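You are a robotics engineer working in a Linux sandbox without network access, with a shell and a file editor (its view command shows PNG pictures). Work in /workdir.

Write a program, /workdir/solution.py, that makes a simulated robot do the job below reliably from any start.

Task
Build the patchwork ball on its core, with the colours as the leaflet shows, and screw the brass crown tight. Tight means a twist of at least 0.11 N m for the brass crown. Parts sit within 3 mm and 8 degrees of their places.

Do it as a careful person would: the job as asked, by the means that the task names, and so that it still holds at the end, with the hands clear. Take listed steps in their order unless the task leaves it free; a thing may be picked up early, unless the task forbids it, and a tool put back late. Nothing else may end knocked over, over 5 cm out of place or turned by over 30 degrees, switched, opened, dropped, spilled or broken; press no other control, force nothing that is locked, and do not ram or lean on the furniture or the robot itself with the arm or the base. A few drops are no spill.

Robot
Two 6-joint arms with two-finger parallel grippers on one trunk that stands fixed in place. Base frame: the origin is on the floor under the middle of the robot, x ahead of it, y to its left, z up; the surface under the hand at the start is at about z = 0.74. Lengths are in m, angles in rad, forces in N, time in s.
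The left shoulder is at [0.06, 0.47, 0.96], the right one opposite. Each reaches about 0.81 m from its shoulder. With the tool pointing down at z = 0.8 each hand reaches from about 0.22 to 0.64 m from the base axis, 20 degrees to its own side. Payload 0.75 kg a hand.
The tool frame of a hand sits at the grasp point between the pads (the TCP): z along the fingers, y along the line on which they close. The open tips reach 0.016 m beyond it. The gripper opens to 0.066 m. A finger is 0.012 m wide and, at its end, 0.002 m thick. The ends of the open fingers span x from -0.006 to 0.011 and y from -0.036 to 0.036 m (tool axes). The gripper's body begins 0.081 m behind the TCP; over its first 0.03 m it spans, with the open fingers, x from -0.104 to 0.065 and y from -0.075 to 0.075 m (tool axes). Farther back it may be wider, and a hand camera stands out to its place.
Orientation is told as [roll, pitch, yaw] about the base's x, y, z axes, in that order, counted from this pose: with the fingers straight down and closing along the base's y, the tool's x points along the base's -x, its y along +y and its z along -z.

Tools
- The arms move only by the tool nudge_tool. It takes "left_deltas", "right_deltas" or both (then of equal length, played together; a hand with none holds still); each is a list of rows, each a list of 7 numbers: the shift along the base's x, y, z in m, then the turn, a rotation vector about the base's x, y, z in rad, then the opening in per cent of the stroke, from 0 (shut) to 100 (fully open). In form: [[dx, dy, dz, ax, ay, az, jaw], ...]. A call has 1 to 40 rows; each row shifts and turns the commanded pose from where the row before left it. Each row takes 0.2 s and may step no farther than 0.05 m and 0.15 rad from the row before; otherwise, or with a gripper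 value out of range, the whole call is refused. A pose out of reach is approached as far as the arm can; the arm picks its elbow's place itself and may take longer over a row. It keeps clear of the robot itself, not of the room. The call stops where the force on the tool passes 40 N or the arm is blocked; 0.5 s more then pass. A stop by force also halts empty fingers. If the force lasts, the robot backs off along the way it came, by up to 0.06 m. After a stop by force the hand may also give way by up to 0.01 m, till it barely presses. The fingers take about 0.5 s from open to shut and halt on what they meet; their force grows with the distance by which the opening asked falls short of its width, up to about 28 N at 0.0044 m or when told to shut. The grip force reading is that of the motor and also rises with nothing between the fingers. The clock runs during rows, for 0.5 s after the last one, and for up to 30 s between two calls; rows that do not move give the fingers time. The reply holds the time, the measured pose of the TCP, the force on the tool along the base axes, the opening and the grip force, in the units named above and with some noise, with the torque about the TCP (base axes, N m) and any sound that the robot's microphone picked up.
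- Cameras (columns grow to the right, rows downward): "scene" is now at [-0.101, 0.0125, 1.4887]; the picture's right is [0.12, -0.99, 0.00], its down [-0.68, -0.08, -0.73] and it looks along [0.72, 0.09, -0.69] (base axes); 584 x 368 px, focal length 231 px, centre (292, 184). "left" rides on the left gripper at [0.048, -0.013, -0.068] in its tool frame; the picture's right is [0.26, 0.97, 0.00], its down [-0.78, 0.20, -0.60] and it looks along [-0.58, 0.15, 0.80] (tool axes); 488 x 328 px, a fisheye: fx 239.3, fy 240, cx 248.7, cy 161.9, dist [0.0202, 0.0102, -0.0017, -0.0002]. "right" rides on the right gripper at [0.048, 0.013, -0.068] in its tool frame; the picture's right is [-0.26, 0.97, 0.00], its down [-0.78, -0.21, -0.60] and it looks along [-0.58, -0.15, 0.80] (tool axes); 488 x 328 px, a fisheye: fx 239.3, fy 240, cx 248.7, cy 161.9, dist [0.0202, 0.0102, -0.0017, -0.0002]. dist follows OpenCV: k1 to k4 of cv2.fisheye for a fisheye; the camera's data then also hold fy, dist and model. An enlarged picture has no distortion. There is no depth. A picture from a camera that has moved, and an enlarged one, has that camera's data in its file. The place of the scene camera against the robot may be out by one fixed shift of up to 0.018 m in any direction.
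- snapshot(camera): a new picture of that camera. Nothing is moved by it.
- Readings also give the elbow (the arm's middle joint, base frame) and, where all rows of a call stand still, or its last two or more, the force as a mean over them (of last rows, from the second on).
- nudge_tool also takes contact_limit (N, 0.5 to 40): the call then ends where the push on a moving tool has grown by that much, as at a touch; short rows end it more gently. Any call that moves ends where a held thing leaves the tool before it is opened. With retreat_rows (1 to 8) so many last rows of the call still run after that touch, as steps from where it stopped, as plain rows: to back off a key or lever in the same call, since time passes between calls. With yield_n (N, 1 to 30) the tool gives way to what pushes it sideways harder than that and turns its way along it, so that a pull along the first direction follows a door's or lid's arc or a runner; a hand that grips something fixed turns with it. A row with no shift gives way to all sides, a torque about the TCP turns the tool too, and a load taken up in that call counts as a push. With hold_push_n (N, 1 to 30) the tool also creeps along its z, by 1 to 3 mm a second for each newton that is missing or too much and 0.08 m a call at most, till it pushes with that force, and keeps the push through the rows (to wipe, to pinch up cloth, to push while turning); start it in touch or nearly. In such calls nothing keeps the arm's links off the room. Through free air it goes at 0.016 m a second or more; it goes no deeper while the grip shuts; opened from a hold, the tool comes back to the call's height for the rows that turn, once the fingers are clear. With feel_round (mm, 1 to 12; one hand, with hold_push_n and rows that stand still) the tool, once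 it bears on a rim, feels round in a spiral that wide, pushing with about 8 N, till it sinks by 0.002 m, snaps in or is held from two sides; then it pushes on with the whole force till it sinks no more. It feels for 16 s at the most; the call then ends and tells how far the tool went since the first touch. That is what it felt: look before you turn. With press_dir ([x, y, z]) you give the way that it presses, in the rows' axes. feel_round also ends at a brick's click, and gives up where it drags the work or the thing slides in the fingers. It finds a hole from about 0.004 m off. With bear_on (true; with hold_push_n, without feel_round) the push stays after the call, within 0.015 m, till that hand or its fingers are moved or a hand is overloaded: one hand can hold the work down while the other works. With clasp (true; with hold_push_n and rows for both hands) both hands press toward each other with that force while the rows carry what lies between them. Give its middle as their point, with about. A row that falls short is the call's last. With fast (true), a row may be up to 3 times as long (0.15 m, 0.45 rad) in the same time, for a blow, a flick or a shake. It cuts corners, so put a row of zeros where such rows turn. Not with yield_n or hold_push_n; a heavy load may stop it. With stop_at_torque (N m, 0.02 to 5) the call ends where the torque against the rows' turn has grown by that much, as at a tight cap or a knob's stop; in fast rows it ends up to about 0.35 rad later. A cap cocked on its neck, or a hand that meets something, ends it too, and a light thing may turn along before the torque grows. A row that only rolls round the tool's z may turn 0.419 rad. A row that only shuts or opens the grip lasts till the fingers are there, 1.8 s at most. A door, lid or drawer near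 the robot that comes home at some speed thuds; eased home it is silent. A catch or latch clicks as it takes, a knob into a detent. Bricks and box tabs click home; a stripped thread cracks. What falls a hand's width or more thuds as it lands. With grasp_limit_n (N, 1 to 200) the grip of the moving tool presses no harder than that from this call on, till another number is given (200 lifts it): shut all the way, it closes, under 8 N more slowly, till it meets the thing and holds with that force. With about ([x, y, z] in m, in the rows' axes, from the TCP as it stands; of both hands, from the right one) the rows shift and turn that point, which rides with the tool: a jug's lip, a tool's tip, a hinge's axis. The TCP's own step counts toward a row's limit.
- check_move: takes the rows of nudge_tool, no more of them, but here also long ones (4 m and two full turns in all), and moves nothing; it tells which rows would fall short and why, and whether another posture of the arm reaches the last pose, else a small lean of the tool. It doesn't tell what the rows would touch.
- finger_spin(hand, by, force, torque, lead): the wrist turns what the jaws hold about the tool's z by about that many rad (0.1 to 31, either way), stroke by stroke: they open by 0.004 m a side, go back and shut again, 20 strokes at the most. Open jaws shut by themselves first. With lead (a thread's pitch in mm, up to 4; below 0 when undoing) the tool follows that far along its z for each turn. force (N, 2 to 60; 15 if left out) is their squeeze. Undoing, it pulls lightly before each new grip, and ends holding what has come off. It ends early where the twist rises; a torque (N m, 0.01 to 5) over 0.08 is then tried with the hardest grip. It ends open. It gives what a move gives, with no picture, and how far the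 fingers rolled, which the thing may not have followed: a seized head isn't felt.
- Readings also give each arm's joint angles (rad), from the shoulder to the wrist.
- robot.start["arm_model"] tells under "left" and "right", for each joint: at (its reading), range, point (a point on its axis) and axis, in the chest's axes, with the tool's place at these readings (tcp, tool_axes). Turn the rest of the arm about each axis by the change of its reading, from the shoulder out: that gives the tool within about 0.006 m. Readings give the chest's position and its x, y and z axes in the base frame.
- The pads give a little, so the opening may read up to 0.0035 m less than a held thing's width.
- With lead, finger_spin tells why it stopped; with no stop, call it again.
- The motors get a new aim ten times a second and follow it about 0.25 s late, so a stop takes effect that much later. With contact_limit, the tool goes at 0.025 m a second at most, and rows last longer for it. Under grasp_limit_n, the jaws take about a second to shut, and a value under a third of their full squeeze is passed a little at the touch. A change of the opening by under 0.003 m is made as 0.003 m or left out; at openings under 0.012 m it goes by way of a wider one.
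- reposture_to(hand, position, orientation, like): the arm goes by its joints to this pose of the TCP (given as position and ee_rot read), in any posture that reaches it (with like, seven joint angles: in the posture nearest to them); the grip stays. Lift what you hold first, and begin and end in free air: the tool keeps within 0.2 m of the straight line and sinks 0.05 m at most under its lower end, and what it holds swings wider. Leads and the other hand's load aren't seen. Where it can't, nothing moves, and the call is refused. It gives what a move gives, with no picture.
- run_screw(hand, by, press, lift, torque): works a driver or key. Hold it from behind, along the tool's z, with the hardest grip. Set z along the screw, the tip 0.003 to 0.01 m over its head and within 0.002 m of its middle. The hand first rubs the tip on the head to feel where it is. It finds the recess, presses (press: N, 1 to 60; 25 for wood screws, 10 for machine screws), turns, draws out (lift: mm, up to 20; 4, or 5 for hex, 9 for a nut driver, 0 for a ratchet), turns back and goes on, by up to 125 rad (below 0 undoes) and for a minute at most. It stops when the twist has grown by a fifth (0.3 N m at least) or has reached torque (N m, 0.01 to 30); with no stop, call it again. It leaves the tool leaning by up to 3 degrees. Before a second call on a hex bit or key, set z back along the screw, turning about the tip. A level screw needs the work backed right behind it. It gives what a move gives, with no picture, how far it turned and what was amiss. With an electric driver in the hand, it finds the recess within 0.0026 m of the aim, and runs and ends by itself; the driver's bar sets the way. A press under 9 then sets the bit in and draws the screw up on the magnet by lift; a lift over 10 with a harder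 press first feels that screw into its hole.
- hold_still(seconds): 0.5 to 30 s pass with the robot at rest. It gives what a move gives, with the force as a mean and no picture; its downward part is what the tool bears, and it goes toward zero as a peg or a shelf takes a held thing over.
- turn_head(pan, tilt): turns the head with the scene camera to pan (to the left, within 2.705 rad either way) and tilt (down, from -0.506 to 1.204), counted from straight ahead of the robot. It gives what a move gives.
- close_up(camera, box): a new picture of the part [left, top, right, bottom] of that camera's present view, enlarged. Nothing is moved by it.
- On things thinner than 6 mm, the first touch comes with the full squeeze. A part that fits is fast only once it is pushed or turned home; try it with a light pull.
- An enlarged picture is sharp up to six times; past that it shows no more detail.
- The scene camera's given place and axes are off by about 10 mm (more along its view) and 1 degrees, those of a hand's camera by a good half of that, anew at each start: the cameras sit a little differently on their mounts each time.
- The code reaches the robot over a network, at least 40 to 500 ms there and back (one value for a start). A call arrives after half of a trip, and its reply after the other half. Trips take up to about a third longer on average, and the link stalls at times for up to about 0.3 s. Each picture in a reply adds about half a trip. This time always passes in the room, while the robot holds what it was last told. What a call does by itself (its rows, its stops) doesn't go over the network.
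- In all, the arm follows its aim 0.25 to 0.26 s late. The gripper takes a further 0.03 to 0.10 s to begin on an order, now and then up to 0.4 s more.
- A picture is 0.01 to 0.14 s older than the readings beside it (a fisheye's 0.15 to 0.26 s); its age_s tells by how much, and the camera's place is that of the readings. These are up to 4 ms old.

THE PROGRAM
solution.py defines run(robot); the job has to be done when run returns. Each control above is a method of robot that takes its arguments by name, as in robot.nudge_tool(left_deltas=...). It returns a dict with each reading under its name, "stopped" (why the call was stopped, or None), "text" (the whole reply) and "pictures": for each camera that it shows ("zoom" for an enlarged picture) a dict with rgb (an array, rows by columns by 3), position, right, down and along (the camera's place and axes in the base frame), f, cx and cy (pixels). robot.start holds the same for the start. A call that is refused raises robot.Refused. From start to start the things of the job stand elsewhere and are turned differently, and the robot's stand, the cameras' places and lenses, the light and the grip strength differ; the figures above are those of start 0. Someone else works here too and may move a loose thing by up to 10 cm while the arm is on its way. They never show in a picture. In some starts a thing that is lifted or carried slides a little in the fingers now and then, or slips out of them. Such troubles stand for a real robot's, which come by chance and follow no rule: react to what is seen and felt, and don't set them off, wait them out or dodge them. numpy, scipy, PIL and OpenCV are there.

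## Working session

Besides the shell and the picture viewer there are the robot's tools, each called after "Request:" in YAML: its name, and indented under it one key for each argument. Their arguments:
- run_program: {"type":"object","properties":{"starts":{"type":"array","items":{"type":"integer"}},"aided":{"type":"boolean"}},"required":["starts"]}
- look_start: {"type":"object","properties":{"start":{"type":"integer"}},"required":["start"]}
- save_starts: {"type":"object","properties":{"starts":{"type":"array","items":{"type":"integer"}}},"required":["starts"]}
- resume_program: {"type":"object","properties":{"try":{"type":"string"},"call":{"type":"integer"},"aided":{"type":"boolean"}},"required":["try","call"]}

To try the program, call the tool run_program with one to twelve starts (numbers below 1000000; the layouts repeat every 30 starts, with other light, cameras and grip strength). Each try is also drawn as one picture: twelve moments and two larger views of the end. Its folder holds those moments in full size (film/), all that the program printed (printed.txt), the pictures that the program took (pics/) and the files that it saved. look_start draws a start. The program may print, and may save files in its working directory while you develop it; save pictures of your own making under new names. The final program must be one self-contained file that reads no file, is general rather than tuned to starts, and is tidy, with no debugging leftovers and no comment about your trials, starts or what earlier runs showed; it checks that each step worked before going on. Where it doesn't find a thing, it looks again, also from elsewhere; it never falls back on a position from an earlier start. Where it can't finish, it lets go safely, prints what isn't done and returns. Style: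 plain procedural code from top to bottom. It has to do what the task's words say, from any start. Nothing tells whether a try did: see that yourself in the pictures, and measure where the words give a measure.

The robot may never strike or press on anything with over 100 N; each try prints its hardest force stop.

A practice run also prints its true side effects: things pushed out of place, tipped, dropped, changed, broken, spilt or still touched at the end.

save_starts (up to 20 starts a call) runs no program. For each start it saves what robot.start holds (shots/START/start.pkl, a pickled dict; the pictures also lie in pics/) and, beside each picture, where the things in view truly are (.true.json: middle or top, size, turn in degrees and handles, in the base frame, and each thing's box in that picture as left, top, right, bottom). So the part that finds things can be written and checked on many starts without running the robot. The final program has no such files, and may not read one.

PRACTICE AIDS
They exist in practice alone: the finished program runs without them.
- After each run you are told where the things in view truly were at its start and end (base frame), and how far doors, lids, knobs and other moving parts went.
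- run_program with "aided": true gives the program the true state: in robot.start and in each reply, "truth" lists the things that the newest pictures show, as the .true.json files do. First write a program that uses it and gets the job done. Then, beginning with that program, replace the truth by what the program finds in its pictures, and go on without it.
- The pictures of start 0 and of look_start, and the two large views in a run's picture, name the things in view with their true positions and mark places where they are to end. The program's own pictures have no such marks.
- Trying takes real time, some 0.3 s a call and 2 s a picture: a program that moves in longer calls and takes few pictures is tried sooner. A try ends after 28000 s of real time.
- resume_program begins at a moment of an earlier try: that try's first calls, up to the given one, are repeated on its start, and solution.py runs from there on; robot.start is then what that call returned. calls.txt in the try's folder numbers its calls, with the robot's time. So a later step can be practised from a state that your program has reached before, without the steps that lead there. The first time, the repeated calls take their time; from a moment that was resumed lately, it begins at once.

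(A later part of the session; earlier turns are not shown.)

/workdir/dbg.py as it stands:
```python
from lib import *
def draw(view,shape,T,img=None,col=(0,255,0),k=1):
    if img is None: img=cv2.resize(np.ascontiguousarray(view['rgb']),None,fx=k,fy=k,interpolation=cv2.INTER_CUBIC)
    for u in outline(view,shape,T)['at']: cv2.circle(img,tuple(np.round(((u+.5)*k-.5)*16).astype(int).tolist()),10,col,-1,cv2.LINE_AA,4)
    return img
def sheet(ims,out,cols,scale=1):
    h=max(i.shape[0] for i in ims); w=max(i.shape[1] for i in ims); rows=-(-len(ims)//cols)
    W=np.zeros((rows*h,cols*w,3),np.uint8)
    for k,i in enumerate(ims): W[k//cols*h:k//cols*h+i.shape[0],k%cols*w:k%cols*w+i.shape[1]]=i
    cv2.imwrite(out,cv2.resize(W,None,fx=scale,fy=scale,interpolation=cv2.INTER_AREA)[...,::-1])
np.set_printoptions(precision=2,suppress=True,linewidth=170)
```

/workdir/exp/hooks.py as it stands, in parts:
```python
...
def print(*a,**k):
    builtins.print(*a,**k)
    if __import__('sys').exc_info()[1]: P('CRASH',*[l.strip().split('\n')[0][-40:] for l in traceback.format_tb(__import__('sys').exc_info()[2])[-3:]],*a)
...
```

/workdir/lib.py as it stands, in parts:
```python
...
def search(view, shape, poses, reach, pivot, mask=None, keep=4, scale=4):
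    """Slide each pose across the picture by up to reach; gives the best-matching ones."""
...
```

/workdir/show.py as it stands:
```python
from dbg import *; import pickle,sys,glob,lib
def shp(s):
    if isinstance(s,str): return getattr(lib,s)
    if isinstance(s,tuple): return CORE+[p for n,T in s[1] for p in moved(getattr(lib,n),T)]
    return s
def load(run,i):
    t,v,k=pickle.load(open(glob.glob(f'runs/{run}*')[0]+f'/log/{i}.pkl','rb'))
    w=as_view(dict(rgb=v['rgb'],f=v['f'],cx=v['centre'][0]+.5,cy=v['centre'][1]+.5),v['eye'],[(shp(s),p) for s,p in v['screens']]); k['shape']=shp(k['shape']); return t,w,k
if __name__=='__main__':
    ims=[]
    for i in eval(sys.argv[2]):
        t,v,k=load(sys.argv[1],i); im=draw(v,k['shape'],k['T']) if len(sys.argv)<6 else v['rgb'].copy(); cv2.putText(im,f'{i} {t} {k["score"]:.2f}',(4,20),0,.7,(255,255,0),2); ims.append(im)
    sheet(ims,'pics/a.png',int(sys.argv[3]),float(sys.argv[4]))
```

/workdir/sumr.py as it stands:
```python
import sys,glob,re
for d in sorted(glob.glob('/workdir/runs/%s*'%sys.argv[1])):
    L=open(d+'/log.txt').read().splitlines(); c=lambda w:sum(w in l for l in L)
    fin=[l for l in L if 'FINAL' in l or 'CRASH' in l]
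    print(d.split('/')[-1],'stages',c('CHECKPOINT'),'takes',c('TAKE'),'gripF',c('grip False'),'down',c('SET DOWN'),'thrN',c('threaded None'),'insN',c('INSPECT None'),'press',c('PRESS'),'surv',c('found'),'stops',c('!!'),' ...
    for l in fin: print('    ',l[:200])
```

```bash
cd /workdir; python3 sumr.py 055
```

```text
055_start14 stages 14 takes 19 gripF 0 down 2 thrN 0 insN 0 press 0 surv 1 stops 1 moved 2 The ball is built and its crown is tight.
      588 1335  FINAL b+0 c+1 r+0 b-2 c-2 r-1 c-1 r-1 b+0 c-1 r-2 b-2 ([0.0, 0.0, 130.0], -88.0, 0, 'core', [0.282, 0.006], 28.0) cpu 65
055_start16 stages 14 takes 21 gripF 1 down 4 thrN 0 insN 0 press 0 surv 1 stops 1 moved 4 The ball is built and its crown is tight.
      591 1371  FINAL r+0 b-1 c+0 r-2 b-1 c+1 b-2 c-3 r-1 b-2 c-3 r-2 ([0.0, 0.0, 130.0], -132.0, 0, 'core', [0.289, 0.015], 45.0) cpu 67
055_start18 stages 14 takes 18 gripF 0 down 2 thrN 0 insN 0 press 0 surv 1 stops 1 moved 3 The ball is built and its crown is tight.
      546 1191  FINAL r-1 b+0 c+0 r+1 b+0 c+0 b+0 c+1 r+2 b+1 c+0 r+0 ([0.0, 0.0, 130.0], 75.0, 0, 'core', [0.275, -0.014], -161.0) cpu 64
055_start20 stages 14 takes 37 gripF 3 down 16 thrN 1 insN 0 press 0 surv 8 stops 2 moved 7 The ball is built and its crown is tight.
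      877 1748  FINAL r-2 b-2 c-3 r+0 b-1 c-1 b-1 c-1 r-1 b-1 c-2 r-1 ([0.0, 0.0, 130.0], 5.0, 0, 'core', [0.304, 0.007], 146.0) cpu 212
055_start21 stages 14 takes 22 gripF 1 down 4 thrN 0 insN 0 press 0 surv 2 stops 1 moved 8 The ball is built and its crown is tight.
      634 1339  FINAL r-1 b-2 c-2 r-3 b+0 c-1 b-1 c-2 r-1 b-1 c-2 r+0 ([0.0, 0.0, 130.0], 79.0, 0, 'core', [0.304, 0.011], 138.0) cpu 69
055_start22 stages 14 takes 21 gripF 0 down 4 thrN 0 insN 0 press 0 surv 1 stops 1 moved 4 The ball is built and its crown is tight.
      604 1266  FINAL c-1 r-1 b+0 c-1 r-1 b-1 r-2 b-1 c-2 r-3 b-3 c-1 ([0.0, 0.0, 130.0], -38.0, 0, 'core', [0.275, -0.001], 116.0) cpu 70
055_start26 stages 1 takes 28 gripF 26 down 0 thrN 0 insN 0 press 0 surv 8 stops 14 moved 11 n't be brought to its place. Not yet fitted: ring, crown, red, blue, cream, red, blue, cream, red, blue, cream, red, blue, cream.
      235  504  CRASH File "solution.py", line 1950, in g le "solution.py", line 1671, in fit_part olution.py", line 1634, in bring_to_seat Stopped: the red part couldn't be brought to its place. Not yet f
      236  509  FINAL r(off)z21 r(off)z21 b(off)z21 b(off)z21 c(off)z21 c(off)z21 b(off)z33 b(off)z33 c(off)z33 r(off)z33 c(off)z33 r(off)z33 ([348.0, 328.0, -0.0], -136.0, 0, 'core', [0.297, -0.004], 30.0
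055_start28 stages 14 takes 20 gripF 0 down 4 thrN 0 insN 0 press 0 surv 1 stops 2 moved 5 The ball is built and its crown is tight.
      611 1271  FINAL r(off)z21 b-2 c+0 r+1 b+1 c+0 r-1 c+2 b+7 c+5 r+4 b+3 ([0.0, 0.0, 130.0], -68.0, 0, 'core', [0.291, 0.002], -146.0) cpu 64
055_start32 stages 14 takes 21 gripF 1 down 3 thrN 0 insN 0 press 0 surv 1 stops 1 moved 4 The ball is built and its crown is tight.
      602 1294  FINAL c-2 r-2 b-2 c+0 r+1 b+0 r-1 b-1 c-1 r-2 b-2 c-2 ([0.0, 0.0, 130.0], 1.0, 0, 'core', [0.305, -0.005], -55.0) cpu 65
055_start33 stages 14 takes 31 gripF 4 down 8 thrN 1 insN 0 press 0 surv 4 stops 5 moved 6 The ball is built and its crown is tight.
      699 1598  FINAL b+0 c+0 r+0 b+1 c+0 r-1 c-1 r-1 b+1 c-1 r+0 b+0 ([0.0, 0.0, 130.0], -63.0, 0, 'core', [0.293, 0.016], -114.0) cpu 175
```

```bash
cd /workdir && cut -c1-200 runs/055_start26/log.txt | sed 's/the readings are from.*//' | sed -n '1,62p'
```

```text
   0    0  ===== prepare 
   1    0  mount 0.71
   2    0  mount 0.73
  11    7  found missing []
  13   27  #0 sight_core n9 0.73 [-11.1  -9.4  11.6] [-3.5 -1.1 -0.8] err [  0.2 -16.7   8.9] lean 25
  15   30  #1 sight_core n9 0.73 [ 1.2  2.3 -1.2] [ 0.6  0.4 -0.1] err [-9.2  6.7 -1.2] lean 25
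  16   30  ~~ moved ball core stand [0.567, 0.035, 0.81] [0.534, 0.075, 0.81] 24.0 0 hand 0.13
  17   34  #2 sight_core n9 0.36 [-34.3  28.9 -20.2] [ 6.  -0.   4.6] err [ -7.4  -5.1 -20.3] lean 24
  17   34  REFIND CORE
  25   39   #3 refind_core n3 0.73 [-15.1  24.   -2.5] [-0.4 -0.5 -5.4] err [11.5 -7.7 -2.5] lean 1
  25   39  refound [546.   66.7] [0.534, 0.075, 0.81]
  27   44  #4 sight_core n9 0.71 [-17.9  15.4   1. ] [-0.1 -0.2  1.1] err [-6.   7.1  1. ] lean 21
  29   48  #5 sight_core n9 0.49 [-24.6  12.8   3.8] [1.1 1.3 0.9] err [-18.    0.4   3.8] lean 21
  29   48  REFIND CORE
  37   54   #6 refind_core n3 0.73 [ 5.5  4.2 -2.5] [-0.4 -0.5 -4.9] err [11.5 -7.7 -2.5] lean 0
  37   54  refound [546.   66.7] [0.534, 0.075, 0.81]
  39   60  #7 sight_core n9 0.71 [-1.4  9.  -3.9] [-3.6 -5.2  3.1] err [ 8.8  1.9 -4. ] lean 29
  41   63  #8 sight_core n9 0.73 [1.3 1.  2.6] [ 0.5 -0.4  0. ] err [ 6.  -7.8  2.6] lean 33
  43   66  #9 sight_core n9 0.73 [ 1.6 -7.7 -4.9] [-2.7  0.8 -0.4] err [  6.4 -15.3  -4.9] lean 33
  45   72  #10 sight_core n9 0.71 [-0.8 -0.1 -0.6] [ 0.1  0.1 -0.4] err [ 7.  -3.7 -0.6] lean 33
  47   76  #11 sight_core n9 0.75 [-0.4 -0.1  0.4] [-0.1  0.2 -0.3] err [ 6.7 -4.6  0.4] lean 33
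  47   76  calib True [ 0.5 -7.9 13.4  1.3 -2.4  3.9] [-2.6 -0.3 -0.1  5.1  1.   1.4] [541.4  70.9  22.7] [0.534, 0.075, 0.81]
  50   84  #12 look_at n3 0.25 [-23.7  15.5  -0. ] [-0.  -0.  -2.1] err [ 40.4 -36.7  -1.6] lean 15
  50   84  any way ['0.32', '0.26', '0.32', '0.30', '0.37']
  52   87  #13 look_at n3 0.28 [39.3 -6.3  0. ] [-0.5 -1.2  6. ] err [16.9 24.4  0.1] lean 15
  52   87  any way ['0.19', '0.17', '0.18', '0.17', '0.20']
  52   87  TAKE cream right at [370.5 -26.2 757.3] lean 0 cost 0.3 q [ 0.9  0.9  1.1 -0.   1.1  0.3]
  55   95   #14 look_at n3 0.13 [ 15.3 -19.2  -0.2] [ -0.2  -0.2 -11.7] err [-5.1 17.6  0.1] lean 0
  55   95   any way ['0.17', '0.16', '0.20', '0.22', '0.19']
  55   95  grip False w 0.0/45.6
  55   95  PULL to [392.  48.]
  55   95   TAKE core left at [541.4  70.9 790. ] lean 25 cost 0.0 q [-0.6  0.9  1.1 -0.3  0.8 -2.4]
  58  106    #15 look_at n3 0.26 [-17.1   3.7   0.3] [ 0.5 -0.1 -6.4] err [-9.7 -0.5  0.3] lean 27
  58  106    REFIND CORE
  66  112     #16 refind_core n3 0.71 [-26.   38.7  -5.9] [ 0.6 -1.1  0.6] err [-19.   34.4  -5.9] lean 1
  66  112    refound [516.4 110.2] [0.534, 0.075, 0.81]
  66  112   grip False w 0.0/45.5
  66  112  pulled [516.4 110.2]
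  66  112  PULL to [376.  40.]
  66  112   TAKE core left at [516.4 110.2 790. ] lean 25 cost 0.0 q [-0.6  0.8  1.4 -0.4  0.7 -2.3]
  68  118    #17 look_at n3 0.43 [-24.7  -7.3   1.6] [ -0.7   1.6 -11.5] err [-41.8  28.1   1.6] lean 24
  68  118   grip False w 0.0/45.5
  68  118  pulled [490.2 102.5]
  68  118  PULL to [360.  32.]
  68  118   TAKE core left at [490.2 102.5 790. ] lean 25 cost 0.0 q [-0.6  0.7  1.4 -0.5  0.7 -2.1]
  70  122    #18 look_at n3 0.43 [-1.5  2.9  2.3] [-0.1 -1.5  3.4] err [-45.8  30.4   2.3] lean 25
  78  133    settle [-5.8 -0.1 -5.8] 6 [-5.  -1.4 -4.1] 0.6
  80  136   grip True w 44.3/45.5
  82  137   ~~ moved ball core stand [0.529, 0.075, 0.81] [0.398, -0.013, 0.81] 32.0 0 hand 0.16
  82  137   ~~ moved cream ball segment [0.391, -0.063, 0.761] [0.367, -0.089, 0.761] -103.0 0 hand 0.24
  84  144   !! nudge_tool [('stopped', 'stopped in row 1 (left hand): the force on the tool passed its limit at 40 N (
  86  146   #19 look_at n3 0.74 [-0.9 -0.9  0.5] [ 0.1 -2.8 14.7] err [-41.7  42.2   0.5] lean 26
  86  146  pulled [361.7  28.8]
  86  146  PULL to [296.   0.]
  86  146   TAKE core right at [361.7  28.8 790. ] lean 25 cost 0.0 q [0.9 0.9 1.1 0.5 1.  1.7]
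  89  157    #20 look_at n3 0.19 [-10.8 -13.    1. ] [0.8 1.9 1.4] err [-48.5  29.5   1. ] lean 25
  89  157    REFIND CORE
  97  164     #21 refind_core n3 0.69 [21.5 -7.4 -4.5] [ 0.2 -0.8  1. ] err [-17.1  35.2  -4.5] lean 0
  97  164    refound [383.9  21.5] [0.4, -0.014, 0.81]
  97  164   grip False w 44.3/45.5
  97  164  pulled [383.9  21.5]
  97  164  PULL to [296.   0.]
```

```bash
cd /workdir && cut -c1-220 runs/055_start28/log.txt | sed 's/the readings are from.*//' | awk '/CHECKPOINT 12/{f=1} f' | head -48
```

```text
 437  880  CHECKPOINT 12
 437  880  ===== fit_part red
 437  880  TAKE red right at [ 463.2 -457.3  758.3] lean 0 cost 0.8 q [ 0.   0.5  1.9  0.   0.7 -2.1]
 439  886   #106 look_at n3 0.63 [ 1.8 -1.3 -0.1] [ 0.2 -0.1  0.1] err [-4.9 -2.6  1.3] lean 1
 442  891   settle [1.8 1.9 1.1] 1 [-0.1  0.6  1.1] 0.6
 444  893  grip True w 41.2/41.2
 446  895  #107 look_in_hand n1 0.59 [-0.5 -0.5 -0.8] [0.7 1.5 0.6] err [-5.2 -2.1  0.9] lean 0
 446  895  THREAD
 448  901   #108 check_core n1 0.59 [ 1.   0.3 -0.7] [ 0.  -0.1 -0. ] err [-0.  -1.6 -0.7] lean 1
 450  903   #109 look_in_hand n1 0.62 [ 0.  -0.1  0.1] [-0.3  0.6  0.5] err [-0.7 -2.7  2.6] lean 2
 454  910   ^^ yaws +0 -1 -1 -1 +0 +0 -1 -4 +0 -3 core [0.294, -0.001] -98.0 0 fit_part bring_to_seat thread_on stir_down stir
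 455  917   stirred 1.1,-0.9|13(3) 2.3,-0.3|12(7) 1.7,-0.2|12(6) 1.4,1.0|12(10) 1.2,0.9|12(10)
 456  917   #110 look_in_hand n1 0.59 [ 0.3  0.2 -0.1] [0.7 2.6 0.3] err [-0.8 -2.6  1.7] lean 2
 459  921   #111 check_core n1 0.64 [-0.8 -0.9  0.7] [ 0.1 -0.   0.6] err [-0.7 -2.5  0.7] lean 4
 461  923   #112 look_in_hand n1 0.60 [-0.3 -0.1  0.4] [-0.2  0.1 -0.3] err [-0.9 -3.   2. ] lean 4
 463  924   ^^ yaws +0 -1 -1 -1 -1 +0 -1 -4 +1 +0 core [0.294, -0.001] -98.0 0 fit_part bring_to_seat thread_on stir_down stir
 466  937   stirred -0.0,0.3|14(3) -2.4,0.7|9(1) -0.4,0.3|7(3) 0.7,-0.2|4(4) 0.1,-0.6|0(2)
 467  937   #113 look_in_hand n1 0.57 [ 0. -0. -0.] [ 0.5 -0.1 -0.1] err [-1.1 -2.4  1.9] lean 3
 467  937  threaded (120, 33)
 470  940  #114 INSPECT [ 0.6 -1.5  3.4  0.5 -0.6  0.2] | TRUE red b r 32 az -1 z 109 yaw -1 tilt 0
 470  940  CHECKPOINT 13
 470  940  ===== fit_part red
 470  940  TAKE red right at [ 345.1 -236.   758.4] lean 0 cost 0.8 q [ 0.7  0.5  2.  -0.   0.7 -0.3]
 472  944   #115 look_at n3 0.67 [ 0.1 -0.9  0.2] [ 0.5 -0.6  1.1] err [-3.9 -2.7  1.6] lean 0
 474  947   settle [ 0.9 -0.4 -0.3] 0 [ 0.9 -0.4 -0.3] 0.3
 476  949  grip True w 41.2/41.2
 478  951  #116 look_in_hand n1 0.66 [-0.2  1.6 -0.2] [-1.6 -0.1 -0.8] err [-3.9 -3.1  0.9] lean 0
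 478  951  THREAD
 480  956   #117 check_core n1 0.65 [-0.7  0.3  1.3] [0.1 0.1 0.2] err [-1.4 -2.1  1.3] lean 2
 482  959   #118 look_in_hand n1 0.64 [-0.8 -0.7  1.4] [-0.6  1.2 -1.4] err [-0.8 -1.8  0.7] lean 1
 485  964   ^^ yaws -1 -1 -1 +0 -1 -1 -1 -7 -1 -1 -2 core [0.294, -0.001] -98.0 0 fit_part bring_to_seat thread_on stir_down stir
 486  970   stirred -1.7,1.3|9(-1) -0.9,1.8|9(1) -1.7,1.8|9(-1) -1.2,1.4|9(4)
 487  970   #119 look_in_hand n1 0.55 [-0.   0.2 -0.2] [ 0.8 -0.2 -0.2] err [-1.  -1.9  0.7] lean 3
 490  975   #120 check_core n1 0.63 [ 0.5 -0.5  1.8] [ 0.1 -0.1 -0.9] err [-1.1 -2.6  1.8] lean 3
 492  978   #121 look_in_hand n1 0.65 [-0.  -0.   0.1] [-0.1  0.   0. ] err [-1.4 -2.1 -0.2] lean 3
 494  979   ^^ yaws -1 +0 +1 +2 +0 -1 +1 +8 +6 +5 +3 core [0.294, -0.001] -98.0 0 fit_part bring_to_seat thread_on stir_down stir
 494  979   !! nudge_tool [('stopped', 'stopped in row 13 (right hand): the held thing left the tool; the commanded pose is now the measured one'), ('heard', 'thud')]
 494  982   stirred -2.7,1.5|13(3) -3.8,3.5|9(2)
 494  982  threaded (-60, 40)
 495  982  ~~ moved red ball segment [0.424, -0.094, 0.763] [0.424, -0.097, 0.761] -89.0 0 hand 0.20
 497  985  #122 INSPECT [ 0.5 -2.5  0.5 -0.3 -1.3  1. ] | TRUE red b r 33 az 3 z 109 yaw 5 tilt 0
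 497  985  CHECKPOINT 14
 497  985  TAKE crown left at [311.9 159.2 753.8] lean 1 cost 0.0 q [-0.9  0.5  1.9  0.   0.7 -2.4]
 500  994   #123 look_at n3 0.57 [ 1.9 -3.5 -0.5] [-0.1  0.4  0.9] err [-0.2 -2.2 -0.6] lean 1
 502  996   settle [-0.2 -0.1 -0.5] 0 [-0.2 -0.1 -0.5] 0.5
 504  999  grip True w 26.4/27.0
 506 1001  #124 look_in_hand n1 0.59 [ 0.  -0.8 -1.7] [ 0.  -1.   0.6] err [-0.6 -2.6  0.9] lean 1
 506 1001  THREAD
```

```bash
cd /workdir && python3 show.py 055_start28 "[114,119,121,122]" 4 1; grep -n "def colour_mask" -A28 src/*.py | cut -d- -f3- | cut -c1-150; grep -n "def calibrate" -B12 -A26 src/e_eyes.py | cut -d- -f2- | cut -c1-150
```

```text
src/c_vision.py:196:def colour_mask(view, shape, pose, pivot, doubt):
    """How likely each pixel is to belong to a thing, learned from the colours in and around its expected place."""
    free = sum(silhouette(view, *screen) for screen in view["screens"][:1]) == 0
    filled = silhouette(view, shape, pose)
    scale = view["f"] / apply(inv(view["eye"]) @ pose, pivot)[2]
    depth, distance = (cv2.distanceTransform(image, cv2.DIST_L2, 3) / scale for image in (filled, 1 - filled))
    bins = np.clip((cv2.GaussianBlur(view["tones"], (0, 0), 1) - [2, -3, -2.5]) / [0.2, 0.14, 0.1], 0, [19, 47, 39])
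    bins = tuple(bins.astype(int).transpose(2, 0, 1))
    densities = []
    for sample in (free & (depth > min(doubt, 0.5 * depth.max())), (distance > doubt) & (distance < doubt + 0.025)):
        counts = np.zeros((20, 48, 40))
        np.add.at(counts, tuple(index[sample] for index in bins), 1 / (sample.sum() + 1))
        densities.append(gaussian_filter(counts, 0.7))
    inside, outside = densities
    return ((inside + 1e-6) / (inside + outside + 2e-6)).astype(np.float32)[bins]
    ARM[hand]["mount"] = ARM[hand]["first mount"] = inv(pose) @ stated
    return score


def site_pose(site):
    return shift(site[0], site[1], TABLE) @ about_z(site[2])


def upright(pose):
    return site_pose([*pose[:2, 3], heading(pose)])


51:def calibrate():
    """Fit the joints' offsets, the cameras' mounts and the core's places to all sightings."""
    def unpack(values):
        for hand, part in zip(SIDE, values[:24].reshape(2, 12)):
            ARM[hand]["offset"] = part[:6]
            ARM[hand]["mount"] = ARM[hand]["first mount"] @ frame(part[6:9], turn(part[9:]))
            ARM[hand]["learned"] = part
        SITES[:] = values[24:].reshape(-1, 3)

    def misfits(values):
        unpack(values)
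        misses = [difference(forward(hand, angles + ARM[hand]["offset"]) @ ARM[hand]["mount"] @ seen,
                             site_pose(SITES[site]), CORE_PIVOT) / ([0.4 * MM] * 3 + [0.15 * DEG] * 3)
                  for hand, angles, seen, site in SIGHTINGS]
        tamed = [miss / (1 + miss @ miss / 50) ** 0.25 for miss in misses]
        return np.concatenate(tamed + [values[:24] / np.tile([2.5 * DEG] * 6 + [1.5 * MM] * 3 + [0.5 * DEG] * 3, 2)])

    values = np.concatenate([ARM[hand].get("learned", np.zeros(12)) for hand in SIDE] + SITES)
    unpack(least_squares(misfits, values, x_scale=0.01, max_nfev=8).x)
```

View /workdir/pics/a.png

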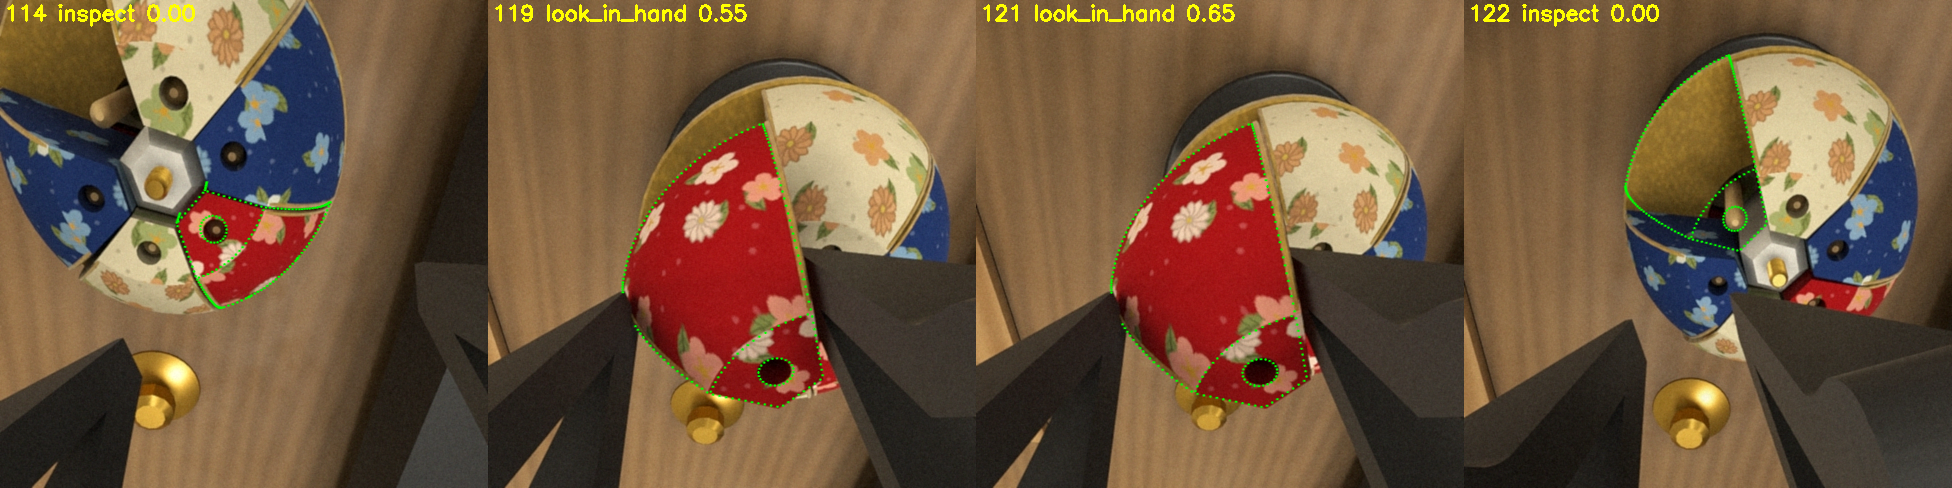

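```bash
cd /workdir && cat src/g_finding.py; grep -n "^def " src/c_vision.py src/e_eyes.py
```

```text
# ---------------------------------------------------------------- finding things

THINGS = []  # each with its name, kind and pose
SCENE = {"marks": [], "refuted": [], "core's way": []}
STANDING = [0.02, 0.02, 0.002, 0.025, 0.025, 0.3]  # how far a fit may stray for a thing that stands on something
LEANING = [0.02, 0.02, 0.008, 0.3, 0.3, 0.3]
CELL = 0.004
MAP = np.array([0.16, -0.76]) + CELL * np.dstack(np.mgrid[:180, :380])  # the x and y of each cell of the table's map


def core():
    return THINGS[0]


def middle(thing):
    return apply(thing["pose"], thing["kind"]["middle"])


def underside(thing):
    """How high over the table a thing's lowest point is."""
    return apply(thing["pose"], corners_of(thing["kind"]["bulk"]))[:, 2].min() - TABLE


def ramp(values, low, high):
    return np.clip((values - low) / (high - low), 0, 1).astype(np.float32)


def from_above(view, image, height):
    """A picture redrawn as a map of the level at that height; rows run along x, columns along y."""
    seen = apply(inv(view["eye"]), np.dstack([MAP, np.full(MAP.shape[:2], height)]))
    at = np.where(seen[..., 2:] > 0.01, pixels(view, seen), -9).astype(np.float32)
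    return cv2.remap(cv2.GaussianBlur(image, (0, 0), 1.5), at, None, cv2.INTER_LINEAR)


def colours(view):
    """How much each pixel looks like the bare table and like each thing, judged against the table's wood."""
    red, green, blue = cv2.split(cv2.GaussianBlur(np.log(view["rgb"].astype(np.float32) + 6), (0, 0), 1))
    warm, yellow = red - green, green - blue
    woody = (abs(warm - 0.26) < 0.14) & (abs(yellow - 0.38) < 0.2)
    warm, yellow, light = (channel - np.median(channel[woody]) for channel in (warm, yellow, green))
    greenish = 0.5 * yellow - warm
    return {"wood": ramp(abs(greenish), 0.1, 0.06) * ramp(abs(yellow), 0.3, 0.22),
            "red": ramp(warm, 0.2, 0.5) * ramp(greenish, -0.15, -0.3),
            "blue": ramp(yellow, -0.45, -0.65),
            "cream": ramp(greenish, 0.04, 0.09) * ramp(yellow, 0.3, 0.15) * ramp(yellow, -0.42, -0.32)
            * ramp(light, -0.6, -0.3),
            "ring": ramp(greenish, 0.06, 0.12) * ramp(yellow, 0.08, 0.18) * ramp(yellow, 0.7, 0.5),
            "crown": ramp(greenish, 0.05, 0.15) * ramp(yellow, 0.3, 0.5),
            "core": ramp(light, -0.25, -0.5) * ramp(yellow, -0.05, -0.15) * ramp(yellow, -0.65, -0.5)
            * ramp(warm, 0.1, 0)}


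def filled_in(mask, size):
    return cv2.morphologyEx(mask, cv2.MORPH_CLOSE, cv2.getStructuringElement(cv2.MORPH_ELLIPSE, (size, size)))


def cut_out(view, mask, centre, radius, size=192):
    """The part of a view and of its mask around a point, brought to a fixed size."""
    seen = apply(inv(view["eye"]), centre)
    zoom = size / 2 / (view["f"] * radius / seen[2])
    offset = size / 2 - zoom * pixels(view, seen)
    rgb, mask = (cv2.warpAffine(image, np.c_[zoom * np.eye(2), offset], (size, size), borderMode=cv2.BORDER_REPLICATE)
                 for image in (view["rgb"], mask))
    cx, cy = zoom * view["centre"] + offset + 0.5
    return as_view({"rgb": rgb, "f": zoom * view["f"], "cx": cx, "cy": cy}, view["eye"]), mask


def best_fit(view, kind, poses, reach, spread, mask, keep=4):
    """The best of the poses, each slid by up to reach and then fitted, as (score, pose)."""
    starts = search(view, kind["shape"], poses, reach, kind["middle"], mask, keep, min(4, len(view["rgb"]) // 64))
    fits = [fit(view, kind["shape"], start, start, spread, kind["middle"], mask) for start in starts]
    return max(fits, key=score_of, default=(0.0, poses[0]))


def any_way_up(view, kind, place, mask):
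    """For each way in which a thing can rest, its best fit near a place, as (score, pose)."""
    fits = []
    for rest in kind["rests"]:
        poses = [shift(*place[:2]) @ about_z(angle * DEG) @ rest for angle in range(0, kind["period"], 10)]
        fits.append(best_fit(view, kind, poses, 0.025, STANDING, mask, 5))
    return fits


def candidates(view, tints, name, count, open_ground):
    """Try a thing's shape on the blobs of its colour; gives (score, name, pose) for each of them."""
    kind = KINDS[KIND_OF[name]]
    height = TABLE + 0.01 if name == "core" else apply(kind["rests"][0], kind["middle"])[2]
    chart, size = from_above(view, tints[name], height), kind["radius"] / CELL
    blobs = (cv2.GaussianBlur(chart, (0, 0), 0.5 * size) - cv2.GaussianBlur(chart, (0, 0), 1.3 * size)) * open_ground
    peaks = np.argwhere((blobs == cv2.dilate(blobs, np.ones((11, 11)))) & (blobs > 0.04))
    found = []
    for cell in peaks[np.argsort(-blobs[tuple(peaks.T)])][:count]:
        part, mask = cut_out(view, tints[name], np.r_[MAP[tuple(cell)], height + 0.04 * (name == "core")], kind["radius"] + 0.035)
        score, pose = max(any_way_up(part, kind, MAP[tuple(cell)], None if name == "core" else filled_in(mask, 9)),
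                          key=score_of)
        if name != "core" and score > 0.25:
            score, pose = fit(part, kind["shape"], pose, pose, STANDING, kind["middle"],
                              colour_mask(part, kind["shape"], pose, kind["middle"], 0.003), (3, 2, 1, 1))
        inside = silhouette(part, kind["shape"], pose)
        around = cv2.dilate(inside, np.ones((31, 31))) - inside
        contrast = (mask * inside).sum() / (inside.sum() + 1) - (mask * around).sum() / (around.sum() + 1)
        score *= 0.85 ** sum(norm(place - apply(pose, kind["middle"])) < 0.025 for place in SCENE["refuted"])
        found.append((score * (0.6 + 0.4 * ramp(contrast, 0.1, 0.35)) * (contrast > 0.05), name, pose))
    return found


def find_missing(view, ground):
    """Give a pose to those things without one that show in the view."""
    unexplained, found = np.ones(view["rgb"].shape[:2], np.uint8), []
    for thing in THINGS:
        if thing["pose"] is not None and thing["name"] == "core":
            unexplained &= 1 - cv2.dilate(silhouette(view, thing["kind"]["shape"], thing["pose"]), np.ones((5, 5)))
        elif thing["pose"] is not None:
            ground = ground * (norm(MAP - middle(thing)[:2], axis=2) > 0.025)
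    tints = {name: tint * unexplained for name, tint in colours(view).items()}
    for name in KIND_OF:
        count = sum(thing["name"] == name for thing in missing())
        if count:
            found += candidates(view, tints, name, 2 * count + 3, ground)
    for score, name, pose in sorted(found, key=score_of, reverse=True):
        thing = next((thing for thing in missing() if thing["name"] == name), None)
        if thing and score > 0.44:
            centre = apply(pose, thing["kind"]["middle"])
            if all(other["pose"] is None or norm((middle(other) - centre)[:2]) > 0.03 for other in THINGS):
                thing.update(pose=pose, doubt=0.025)
                if view["eye"] is SCENE["eye"]:
                    thing["ray"] = apply(inv(view["eye"]), centre)


def missing():
    return [thing for thing in THINGS if thing["pose"] is None and "grip" not in thing]


def table_top(view, tints):
    """The map cells that lie on the table, with the strip that the robot's own plate hides."""
    wood = cv2.morphologyEx((from_above(view, tints["wood"], TABLE) > 0.5).astype(np.uint8), cv2.MORPH_OPEN, np.ones((7, 7)))
    outlines, _ = cv2.findContours(wood, cv2.RETR_EXTERNAL, cv2.CHAIN_APPROX_SIMPLE)
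    seen = max(outlines, key=cv2.contourArea)
    return cv2.fillConvexPoly(np.zeros_like(wood), cv2.convexHull(np.vstack([seen, seen - np.int32([0, 16])])), 1)
src/c_vision.py:5:def stated_camera(picture):
src/c_vision.py:10:def as_view(picture, eye, screens=()):
src/c_vision.py:19:def pixels(view, points):
src/c_vision.py:24:def hidden(points, eye, shape, owner=None):
src/c_vision.py:44:def outline(view, shape, pose):
src/c_vision.py:72:def profiles(image, line, steps):
src/c_vision.py:80:def edge_candidates(view, line, reach, mask):
src/c_vision.py:98:def fit(view, shape, pose, prior, spread, pivot, mask=None, reaches=(8, 5, 3, 2, 1.5, 1, 1)):
src/c_vision.py:122:def edge_maps(view, scale, mask):
src/c_vision.py:147:def slide_to(view, pixel, point):
src/c_vision.py:155:def search(view, shape, poses, reach, pivot, mask=None, keep=4, scale=4):
src/c_vision.py:182:def score_of(candidate):
src/c_vision.py:186:def silhouette(view, shape, pose):
src/c_vision.py:196:def colour_mask(view, shape, pose, pivot, doubt):
src/e_eyes.py:10:def eye(hand):
src/e_eyes.py:14:def close_view(robot, hand, centre, radius):
src/e_eyes.py:26:def learn_mount(robot, hand):
src/e_eyes.py:43:def site_pose(site):
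src/e_eyes.py:47:def upright(pose):
src/e_eyes.py:51:def calibrate():
```

```bash
cd /workdir && python3 - <<'EOF'
import glob,re,numpy as np
for f in sorted(glob.glob('runs/047*/log.txt')+glob.glob('runs/05[15]*/log.txt')):
    L=open(f).read().split('\n'); out=[]
    for i,l in enumerate(L):
        m=re.search(r'^\s*(\d+).*~~ moved (.*?) \[(.*?)\] \[(.*?)\] (\S+) (\S+) hand (\S+)',l)
        if m:
            a,b=(np.array(eval(m.group(k))) for k in (3,4)); d=np.linalg.norm(a-b)
            ctx=' '.join(L[max(0,i-4):i])
            if d>.015 and 'grip True' not in ctx and 'left the tool' not in ' '.join(L[max(0,i-6):i+2]) and abs(a[2]-b[2])<.002: out.append('%s@%s %s %.0fmm h%s'%(m.group(2)[:9],m.group(1),'',d*1e3,m.group(7)))
    print(f[5:-8],out[:6])
EOF
grep -h "left the tool" runs/05[15]*/log.txt | wc -l; grep -c "left the tool" runs/05[15]*/log.txt | tr '\n' ' ' | sed 's/runs.//g; s/.log.txt//g'
```

```text
047_start1 []
047_start38 []
047_start40 []
047_start57 []
051_start35 []
051_start38 []
051_start47 []
051_start53 ['brass cro@494  17mm h0.11']
051_start54 []
051_start55 []
055_start14 []
055_start16 []
055_start18 []
055_start20 ['ball core@14  75mm h0.17']
055_start21 ['ball core@95  80mm h0.56']
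055_start22 []
055_start26 ['ball core@16  52mm h0.13']
055_start28 []
055_start32 []
055_start33 ['blue ball@335  35mm h0.08', 'blue ball@336  22mm h0.09']
9
051_start35:0 051_start38:2 051_start47:0 051_start53:1 051_start54:0 051_start55:0 055_start14:0 055_start16:0 055_start18:0 055_start20:1 055_start21:0 055_start22:0 055_start26:0 055_start28:1 055_start32:0 055_start33:4 
```

```bash
cd /workdir && cut -c1-170 runs/055_start20/log.txt | sed 's/the readings are from.*//' | grep -v "settle\|look_in_hand\|check_core\|stirred\|INSPECT\|CHECKPOINT\|THREAD$\|grip True\|threaded (\|stroke\|regrip\|look_at n3 0.[5-7]" | sed 's/ cost .*//; s/ lean [0-9]*$//' | head -110
```

```text
   0    0  ===== prepare 
   1    0  mount 0.67
   2    0  mount 0.68
  11    8  found missing []
  12    8  ~~ moved ball core stand [0.641, 0.135, 0.81] [0.642, 0.141, 0.81] 175.0 0 hand 0.60
  13   26  ~~ moved ball core stand [0.642, 0.141, 0.81] [0.643, 0.151, 0.811] 176.0 0 hand 0.15
  13   26  #0 sight_core n9 0.71 [-32.5  -2.9   0.1] [-2.8 -0.8 -0.4] err [ -1.3 -26.7   2.8]
  14   26  ~~ moved ball core stand [0.643, 0.151, 0.811] [0.656, 0.225, 0.81] -174.0 0 hand 0.17
  15   29  #1 sight_core n9 0.24 [-5.7 44.   4.6] [ 0.6 -1.2 -2.6] err [-22.9 -39.8   4.6]
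  15   29  REFIND CORE
  23   35   #2 refind_core n3 0.69 [51.6 79.4  3.5] [-0.4  0.5 12.1] err [35.1 -4.1  3.5]
  23   35  refound [690.5 220.4] [0.656, 0.225, 0.81]
  23   35  calib False [-0.  -0.3  0.5  2.2  1.4  0.9] [-0. -0. -0.  0.  0. -0.] [639.2 141.4  -5. ] [0.656, 0.225, 0.81]
  25   40  #3 sight_core n9 0.46 [-36.3  13.5  -1. ] [-0.6  0.7  4.7] err [-1.6  9.1 -1. ]
  25   40  REFIND CORE
  33   45   #4 refind_core n3 0.68 [-0.3  0.1  3.9] [-0.5  0.4 -0.1] err [34.3 -4.3  3.9]
  33   45  refound [689.8 220.1] [0.656, 0.225, 0.81]
  35   50  #5 sight_core n9 0.39 [-32.9  15.4  -1.3] [-0.1  2.5 11. ] err [ 1.7 10.6 -1.4]
  35   50  REFIND CORE
  43   55   #6 refind_core n3 0.68 [0.3 0.4 4. ] [-0.5  0.5  0.1] err [34.3 -4.3  4. ]
  43   55  refound [689.7 220.1] [0.656, 0.225, 0.81]
  45   60  #7 sight_core n9 0.70 [-37.9  14.2  -1.1] [ 0.1 -0.3 -1.1] err [-4.3  9.3 -1.1]
  47   66  #8 sight_core n9 0.73 [ 0.7 -1.8  0.9] [-0.4 -0.1 -0.3] err [-4.8  6.3  0.9]
  49   69  #9 sight_core n9 0.71 [1.5 0.8 0.2] [ 0. -0. -0.] err [-2.3  9.4  0.2]
  52   78  #10 sight_core n9 0.69 [ 3.   1.3 16.2] [ 0.7 -3.7  0.6] err [-0.9  9.6 16.1]
  54   81  #11 sight_core n9 0.70 [-2.6  2.9  0.7] [ 0.3 -0.2  0.3] err [-9.2  2.   0.7]
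  56   85  #12 sight_core n9 0.69 [-0.6  2.6  1.9] [0.2 0.1 0.2] err [-8.2 -1.1  1.9]
  58   90  #13 sight_core n9 0.68 [-2.  -0.  -1.6] [-0.2  0.6  0.3] err [-9.  -2.7 -1.7]
  60   94  #14 sight_core n9 0.68 [-0.8  1.  -1.5] [ 0.1  0.6 -0. ] err [-7.6 -1.2 -1.5]
  60   94  calib True [-1.   0.3 -0.4  2.4  1.7 -0.2] [-0.5 -0.8  1.5  0.8  1.9  1.7] [649.3 223.4   5.7] [0.656, 0.225, 0.81]
  65  104  TAKE blue left at [418.9 126.2 757.9]
  73  114  SET DOWN
  78  126  TAKE cream right at [385.9 -51.3 758.1]
  87  143  SET DOWN
  92  155  TAKE blue left at [525.4 103.5 758. ]
 103  174  SET DOWN
 108  184  PULL to [512. 144.]
 108  184   TAKE core left at [649.3 223.4 790. ]
 117  196   ~~ moved ball core stand [0.655, 0.226, 0.81] [0.519, 0.157, 0.81] -170.0 0 hand 0.15
 121  207  pulled [513.3 154.7]
 121  207  PULL to [400.  56.]
 121  207   TAKE core left at [513.3 154.7 790. ]
 134  226   ~~ moved ball core stand [0.519, 0.158, 0.81] [0.41, 0.064, 0.81] -169.0 0 hand 0.14
 138  237  pulled [402.3  62.2]
 138  237  PULL to [296.   0.]
 138  237   TAKE core right at [402.3  62.2 790. ]
 147  253   ~~ moved ball core stand [0.409, 0.064, 0.81] [0.303, -0.004, 0.81] -171.0 0 hand 0.12
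 151  262  pulled [291.2  -9.7]
 153  268  #32 sight_core n9 0.72 [ 1.3  0.3 -1. ] [-0.3  0.1  0.2] err [-8.5 -5.3 -1. ]
 155  272  #33 sight_core n9 0.70 [-0.6 -0.1 -1.7] [-0.1  0.2 -0.1] err [-8.4 -4.1 -1.7]
 157  279  #34 sight_core n9 0.70 [-0.6  0.2 -0.8] [-0.1  0.5 -0.6] err [-8.  -3.6 -0.8]
 160  288  #35 sight_core n9 0.69 [-0.3 -0.6  1.3] [-0.2  0.1  0.1] err [-7.4 -3.6  1.3]
 162  292  #36 sight_core n9 0.71 [-0.4  1.3  0.3] [-0.1  0.2  0.1] err [-7.7 -0.8  0.3]
 164  299  #37 sight_core n9 0.70 [-0.1  0.5  1.1] [-0.1 -0.   0.1] err [-7.3 -1.   1.1]
 164  299  calib True [-0.9 -0.   0.1  2.4  1.5 -0. ] [-0.4 -0.1  0.3  0.7  2.1  1.7] [293.9  -4.9   9.5] [0.301, -0.004, 0.81]
 164  299  ===== fit_part red
 164  299  TAKE red left at [480.9 426.8 777.9]
 190  354  ===== fit_part red
 190  354  TAKE red left at [370.5 375.2 779.7]
 217  413  ===== fit_part blue
 217  413  TAKE blue left at [456.  350.3 779.6]
 242  464  ===== fit_part blue
 242  464  MAKE WAY
 242  464   TAKE blue left at [462.1 281.  755.6]
 244  470    #56 look_at n3 0.19 [-30.8 -11.3   0.2] [-0.6  0.  12.7] err [-11.1  -1.2 -17.4]
 244  470    any way ['0.19', '0.19', '0.16', '0.23', '0.28']
 244  470   grip False w 45.5/45.7
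 244  470  MAKE WAY
 244  470   TAKE blue left at [440.6 595.5 758.3]
 254  486   SET DOWN
 259  496    #59 look_at n3 0.35 [10.6  4.6 -1. ] [-1.2 -0.2  6.8] err [-21.4  -0.3  13.3]
 259  496    any way ['0.65', '0.37', '0.27', '0.50', '0.32']
 259  496  MAKE WAY
 259  496   TAKE blue left at [555.8 563.1 756.7]
 267  509   SET DOWN
 272  516    #62 look_at n3 0.39 [ 0.5 -2.8  1.4] [0.1 1.8 3.2] err [-16.3  -2.5  11.5]
 272  516    any way ['0.66', '0.34', '0.34', '0.50', '0.34']
 272  516  MAKE WAY
 272  516   TAKE blue left at [459.1 595.7 756.2]
 281  530   SET DOWN
 286  537    #65 look_at n3 0.32 [10.  -8.7 -0.6] [ 0.8  0.3 -3.6] err [-19.7  -5.4  15. ]
 286  537    any way ['0.65', '0.32', '0.37', '0.36', '0.36']
 286  537  MAKE WAY
 286  537   TAKE blue left at [460.7 598.6 756.4]
 294  550   SET DOWN
 299  558    #68 look_at n3 0.35 [10.2  4.4  0. ] [-0.8 -0.7  5. ] err [-21.4   0.1  16. ]
 299  558    any way ['0.64', '0.36', '0.28', '0.51', '0.33']
 299  558  MAKE WAY
 299  558   TAKE blue left at [461.7 594.5 756.4]
 307  570   SET DOWN
 312  577    #71 look_at n3 0.33 [ 9.4 -8.9  1. ] [-0.2  1.4  0. ] err [-19.3  -5.9  17.8]
 312  577    any way ['0.62', '0.38', '0.31', '0.37', '0.35']
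 312  577  MAKE WAY
 312  577   TAKE blue left at [462.2 596.3 755.8]
 322  593   SET DOWN
 327  602    #74 look_at n3 0.15 [-28.9  14.4  -0.8] [ 0.  -0.3  6.5] err [-18.4   1.9  14.5]
 327  602    any way ['0.13', '0.10', '0.29', '0.24', '0.25']
 335  606  found [('blue', [432, 272]), ('blue', [424, 609])]
 335  606  TAKE blue left at [432.3 272.2 779. ]
 382  700  ===== fit_part cream
 382  700  MAKE WAY
 382  700   TAKE cream left at [417.5 468.9 755.4]
 384  707    #87 look_at n3 0.17 [-31.9 -12.7   0.6] [  0.2  -0.1 -18.7] err [-10.2   7.1 -17.1]
 384  707    any way ['0.18', '0.21', '0.14', '0.16', '0.20']
 384  707   grip False w 45.5/45.7
 384  707  MAKE WAY
 384  707   TAKE cream right at [ 331.2 -152.4  759. ]
 393  728   SET DOWN
 398  740    #90 look_at n3 0.19 [ -4.8   2.1 -18.7] [0.4 0.1 7.4] err [ 4.1 -8.3 -5.4]
 398  740    any way ['0.38', '0.26', '0.31', '0.32', '0.29']
```

```bash
cd /workdir && sed -n '/^ 244  470   TAKE/,/^ 272  516  MAKE/p' runs/055_start20/log.txt | cut -c1-160; python3 show.py 055_start20 "[56,57,58,59]" 4 1; sed -n 1,62p src/f_kinds.py
```

```text
 244  470   TAKE blue left at [440.6 595.5 758.3] lean 35 cost 0.6 q [ 0.4  0.9  1.3 -0.1  1.6 -0.1]
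 246  476    #57 look_at n3 0.61 [-2.8 -0.3 -1.1] [-0.  -0.1 -0.3] err [-5.   0.1  0.2] lean 35
 250  482    settle [ 1.   0.2 -2.4] 2 [-0.5  0.2 -0.6] 0.2
 252  484   grip True w 42.9/43.3
 254  486   #58 look_in_hand n1 0.60 [-0.5 -0.9 -0.6] [-1.5 -0.4  5.1] err [-5.2  0.   0.7] lean 35
 254  486   SET DOWN
 259  496    #59 look_at n3 0.35 [10.6  4.6 -1. ] [-1.2 -0.2  6.8] err [-21.4  -0.3  13.3] lean 1
 259  496    any way ['0.65', '0.37', '0.27', '0.50', '0.32']
 259  496  MAKE WAY
 259  496   TAKE blue left at [555.8 563.1 756.7] lean 25 cost 2.1 q [0.2 1.1 0.8 0.  1.7 0.1]
 261  502    #60 look_at n3 0.63 [-1.9  1.3  0.9] [ 0.1 -0.5 -1.8] err [-5.  -0.7  0.5] lean 25
 263  505    settle [0.  1.2 0.8] 0 [0.  1.2 0.8] 0.5
 265  507   grip True w 52.1/52.7
 267  509   #61 look_in_hand n1 0.61 [ 0.1 -0.1  0.6] [-0.8  0.6  0.6] err [-5.3 -0.1 -0.4] lean 25
 267  509   SET DOWN
 272  516    #62 look_at n3 0.39 [ 0.5 -2.8  1.4] [0.1 1.8 3.2] err [-16.3  -2.5  11.5] lean 0
 272  516    any way ['0.66', '0.34', '0.34', '0.50', '0.34']
 272  516  MAKE WAY


# ---------------------------------------------------------------- the kinds of things

def corners_of(shape):
    return np.vstack([part["corners"] for part in shape if part["planes"] is not None])


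def lying(shape, middle, down, height=0):
    """The pose of a shape on the table, its middle over the origin and one of its own directions pointing down."""
    R = Rotation.align_vectors([-UP], [down])[0].as_matrix()
    T = frame(-R @ middle, R)
    return shift(z=TABLE + height - apply(T, corners_of(shape))[:, 2].min()) @ T


def pinches(a, b, depth, cost, pad=2.5, beyond=0):
    """Grips from all sides that close on the points a and b (mm), the tips reaching past them by depth.

    Fingers that come slanting from above, where a segment tapers, reach farther still by up to beyond."""
    grips = []
    for first, second in ((a, b), (b, a)):
        y = np.subtract(second, first) / norm(np.subtract(second, first))
        x = np.cross(y, UP if y[2] == 0 else (0, 1, 0))
        chord = frame(np.add(a, b) / 2 * MM, np.c_[x, y, np.cross(x, y)])
        for spin in np.arange(0, 360, 5) * DEG:
            ahead = beyond * np.sin(spin) * abs(np.sin(spin)) * (np.cos(spin) < 0)
            grips.append({"pose": chord @ shift(ahead * MM) @ about_y(spin) @ shift(-pad * MM, 0, (depth - 16) * MM),
                          "cost": cost, "width": norm(np.subtract(a, b)) * MM})
    return grips


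def all_round(grips, step):
    return [dict(grip, pose=about_z(angle * DEG) @ grip["pose"]) for angle in range(0, 360, step) for grip in grips]


def segment_grips():
    """The firmest grip is from a side face to the opposite corner; others serve to move a segment about."""
    grips = pinches((22, 0, 0), (22, 0, 42), 4.5, 1.3)
    for z in (4, 8, 12, 16, 21, 26, 30):
        x, y, _ = segment_arc(z)[-1]
        chords = [((x, -y, z), (x, y, z), 1.8, 9), ((11.5, 0, z), (1.14 * x, 0, z), 1.2, 0)]
        for side in (-1, 1):
            corner, normal = np.array([x, -side * y, z]), np.array([-0.5, side * 0.866, 0])
            chords += [(corner - (0.67 + corner @ normal) * normal, corner, 0, 9),
                       ((11.5, -5.8 * side, z), (1.1 * x, 0.535 * y * side, z), 1.5, 0)]
        grips += [grip for a, b, cost, beyond in chords if beyond or z < 24
                  for grip in pinches(a, b, 4.5, cost + z / 25, beyond=beyond)]
    return grips


SEGMENT_MIDDLE = np.array([33.4, 0, 17]) * MM
FLAT, DOME = (lying(SEGMENT, SEGMENT_MIDDLE, down) for down in (-UP, (0.831, 0, 0.556)))
ON_SIDES = [lying(SEGMENT, SEGMENT_MIDDLE, (-0.5, 0.866 * side, 0)) for side in (-1, 1)]
PEGGED = lying(SEGMENT, SEGMENT_MIDDLE, UP, 0.012)
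ON_TABLE, ON_REST = shift(z=TABLE), shift(z=TABLE + 0.024)

# period: the turn after which a kind looks the same; bulk: the room that it takes up; rests: how it can lie
KINDS = {
    "segment": {"shape": SEGMENT, "middle": SEGMENT_MIDDLE, "radius": 0.034, "period": 360, "bulk": SEGMENT[:1],
                "rests": [FLAT, PEGGED, DOME, *ON_SIDES], "grips": segment_grips()},
    "ring": {"shape": RING, "middle": 0.0045 * UP, "radius": 0.057, "period": 10,
             "bulk": [solid(lathe([(57, 0), (57, 9)], 24))], "rests": [ON_REST, ON_TABLE],
```

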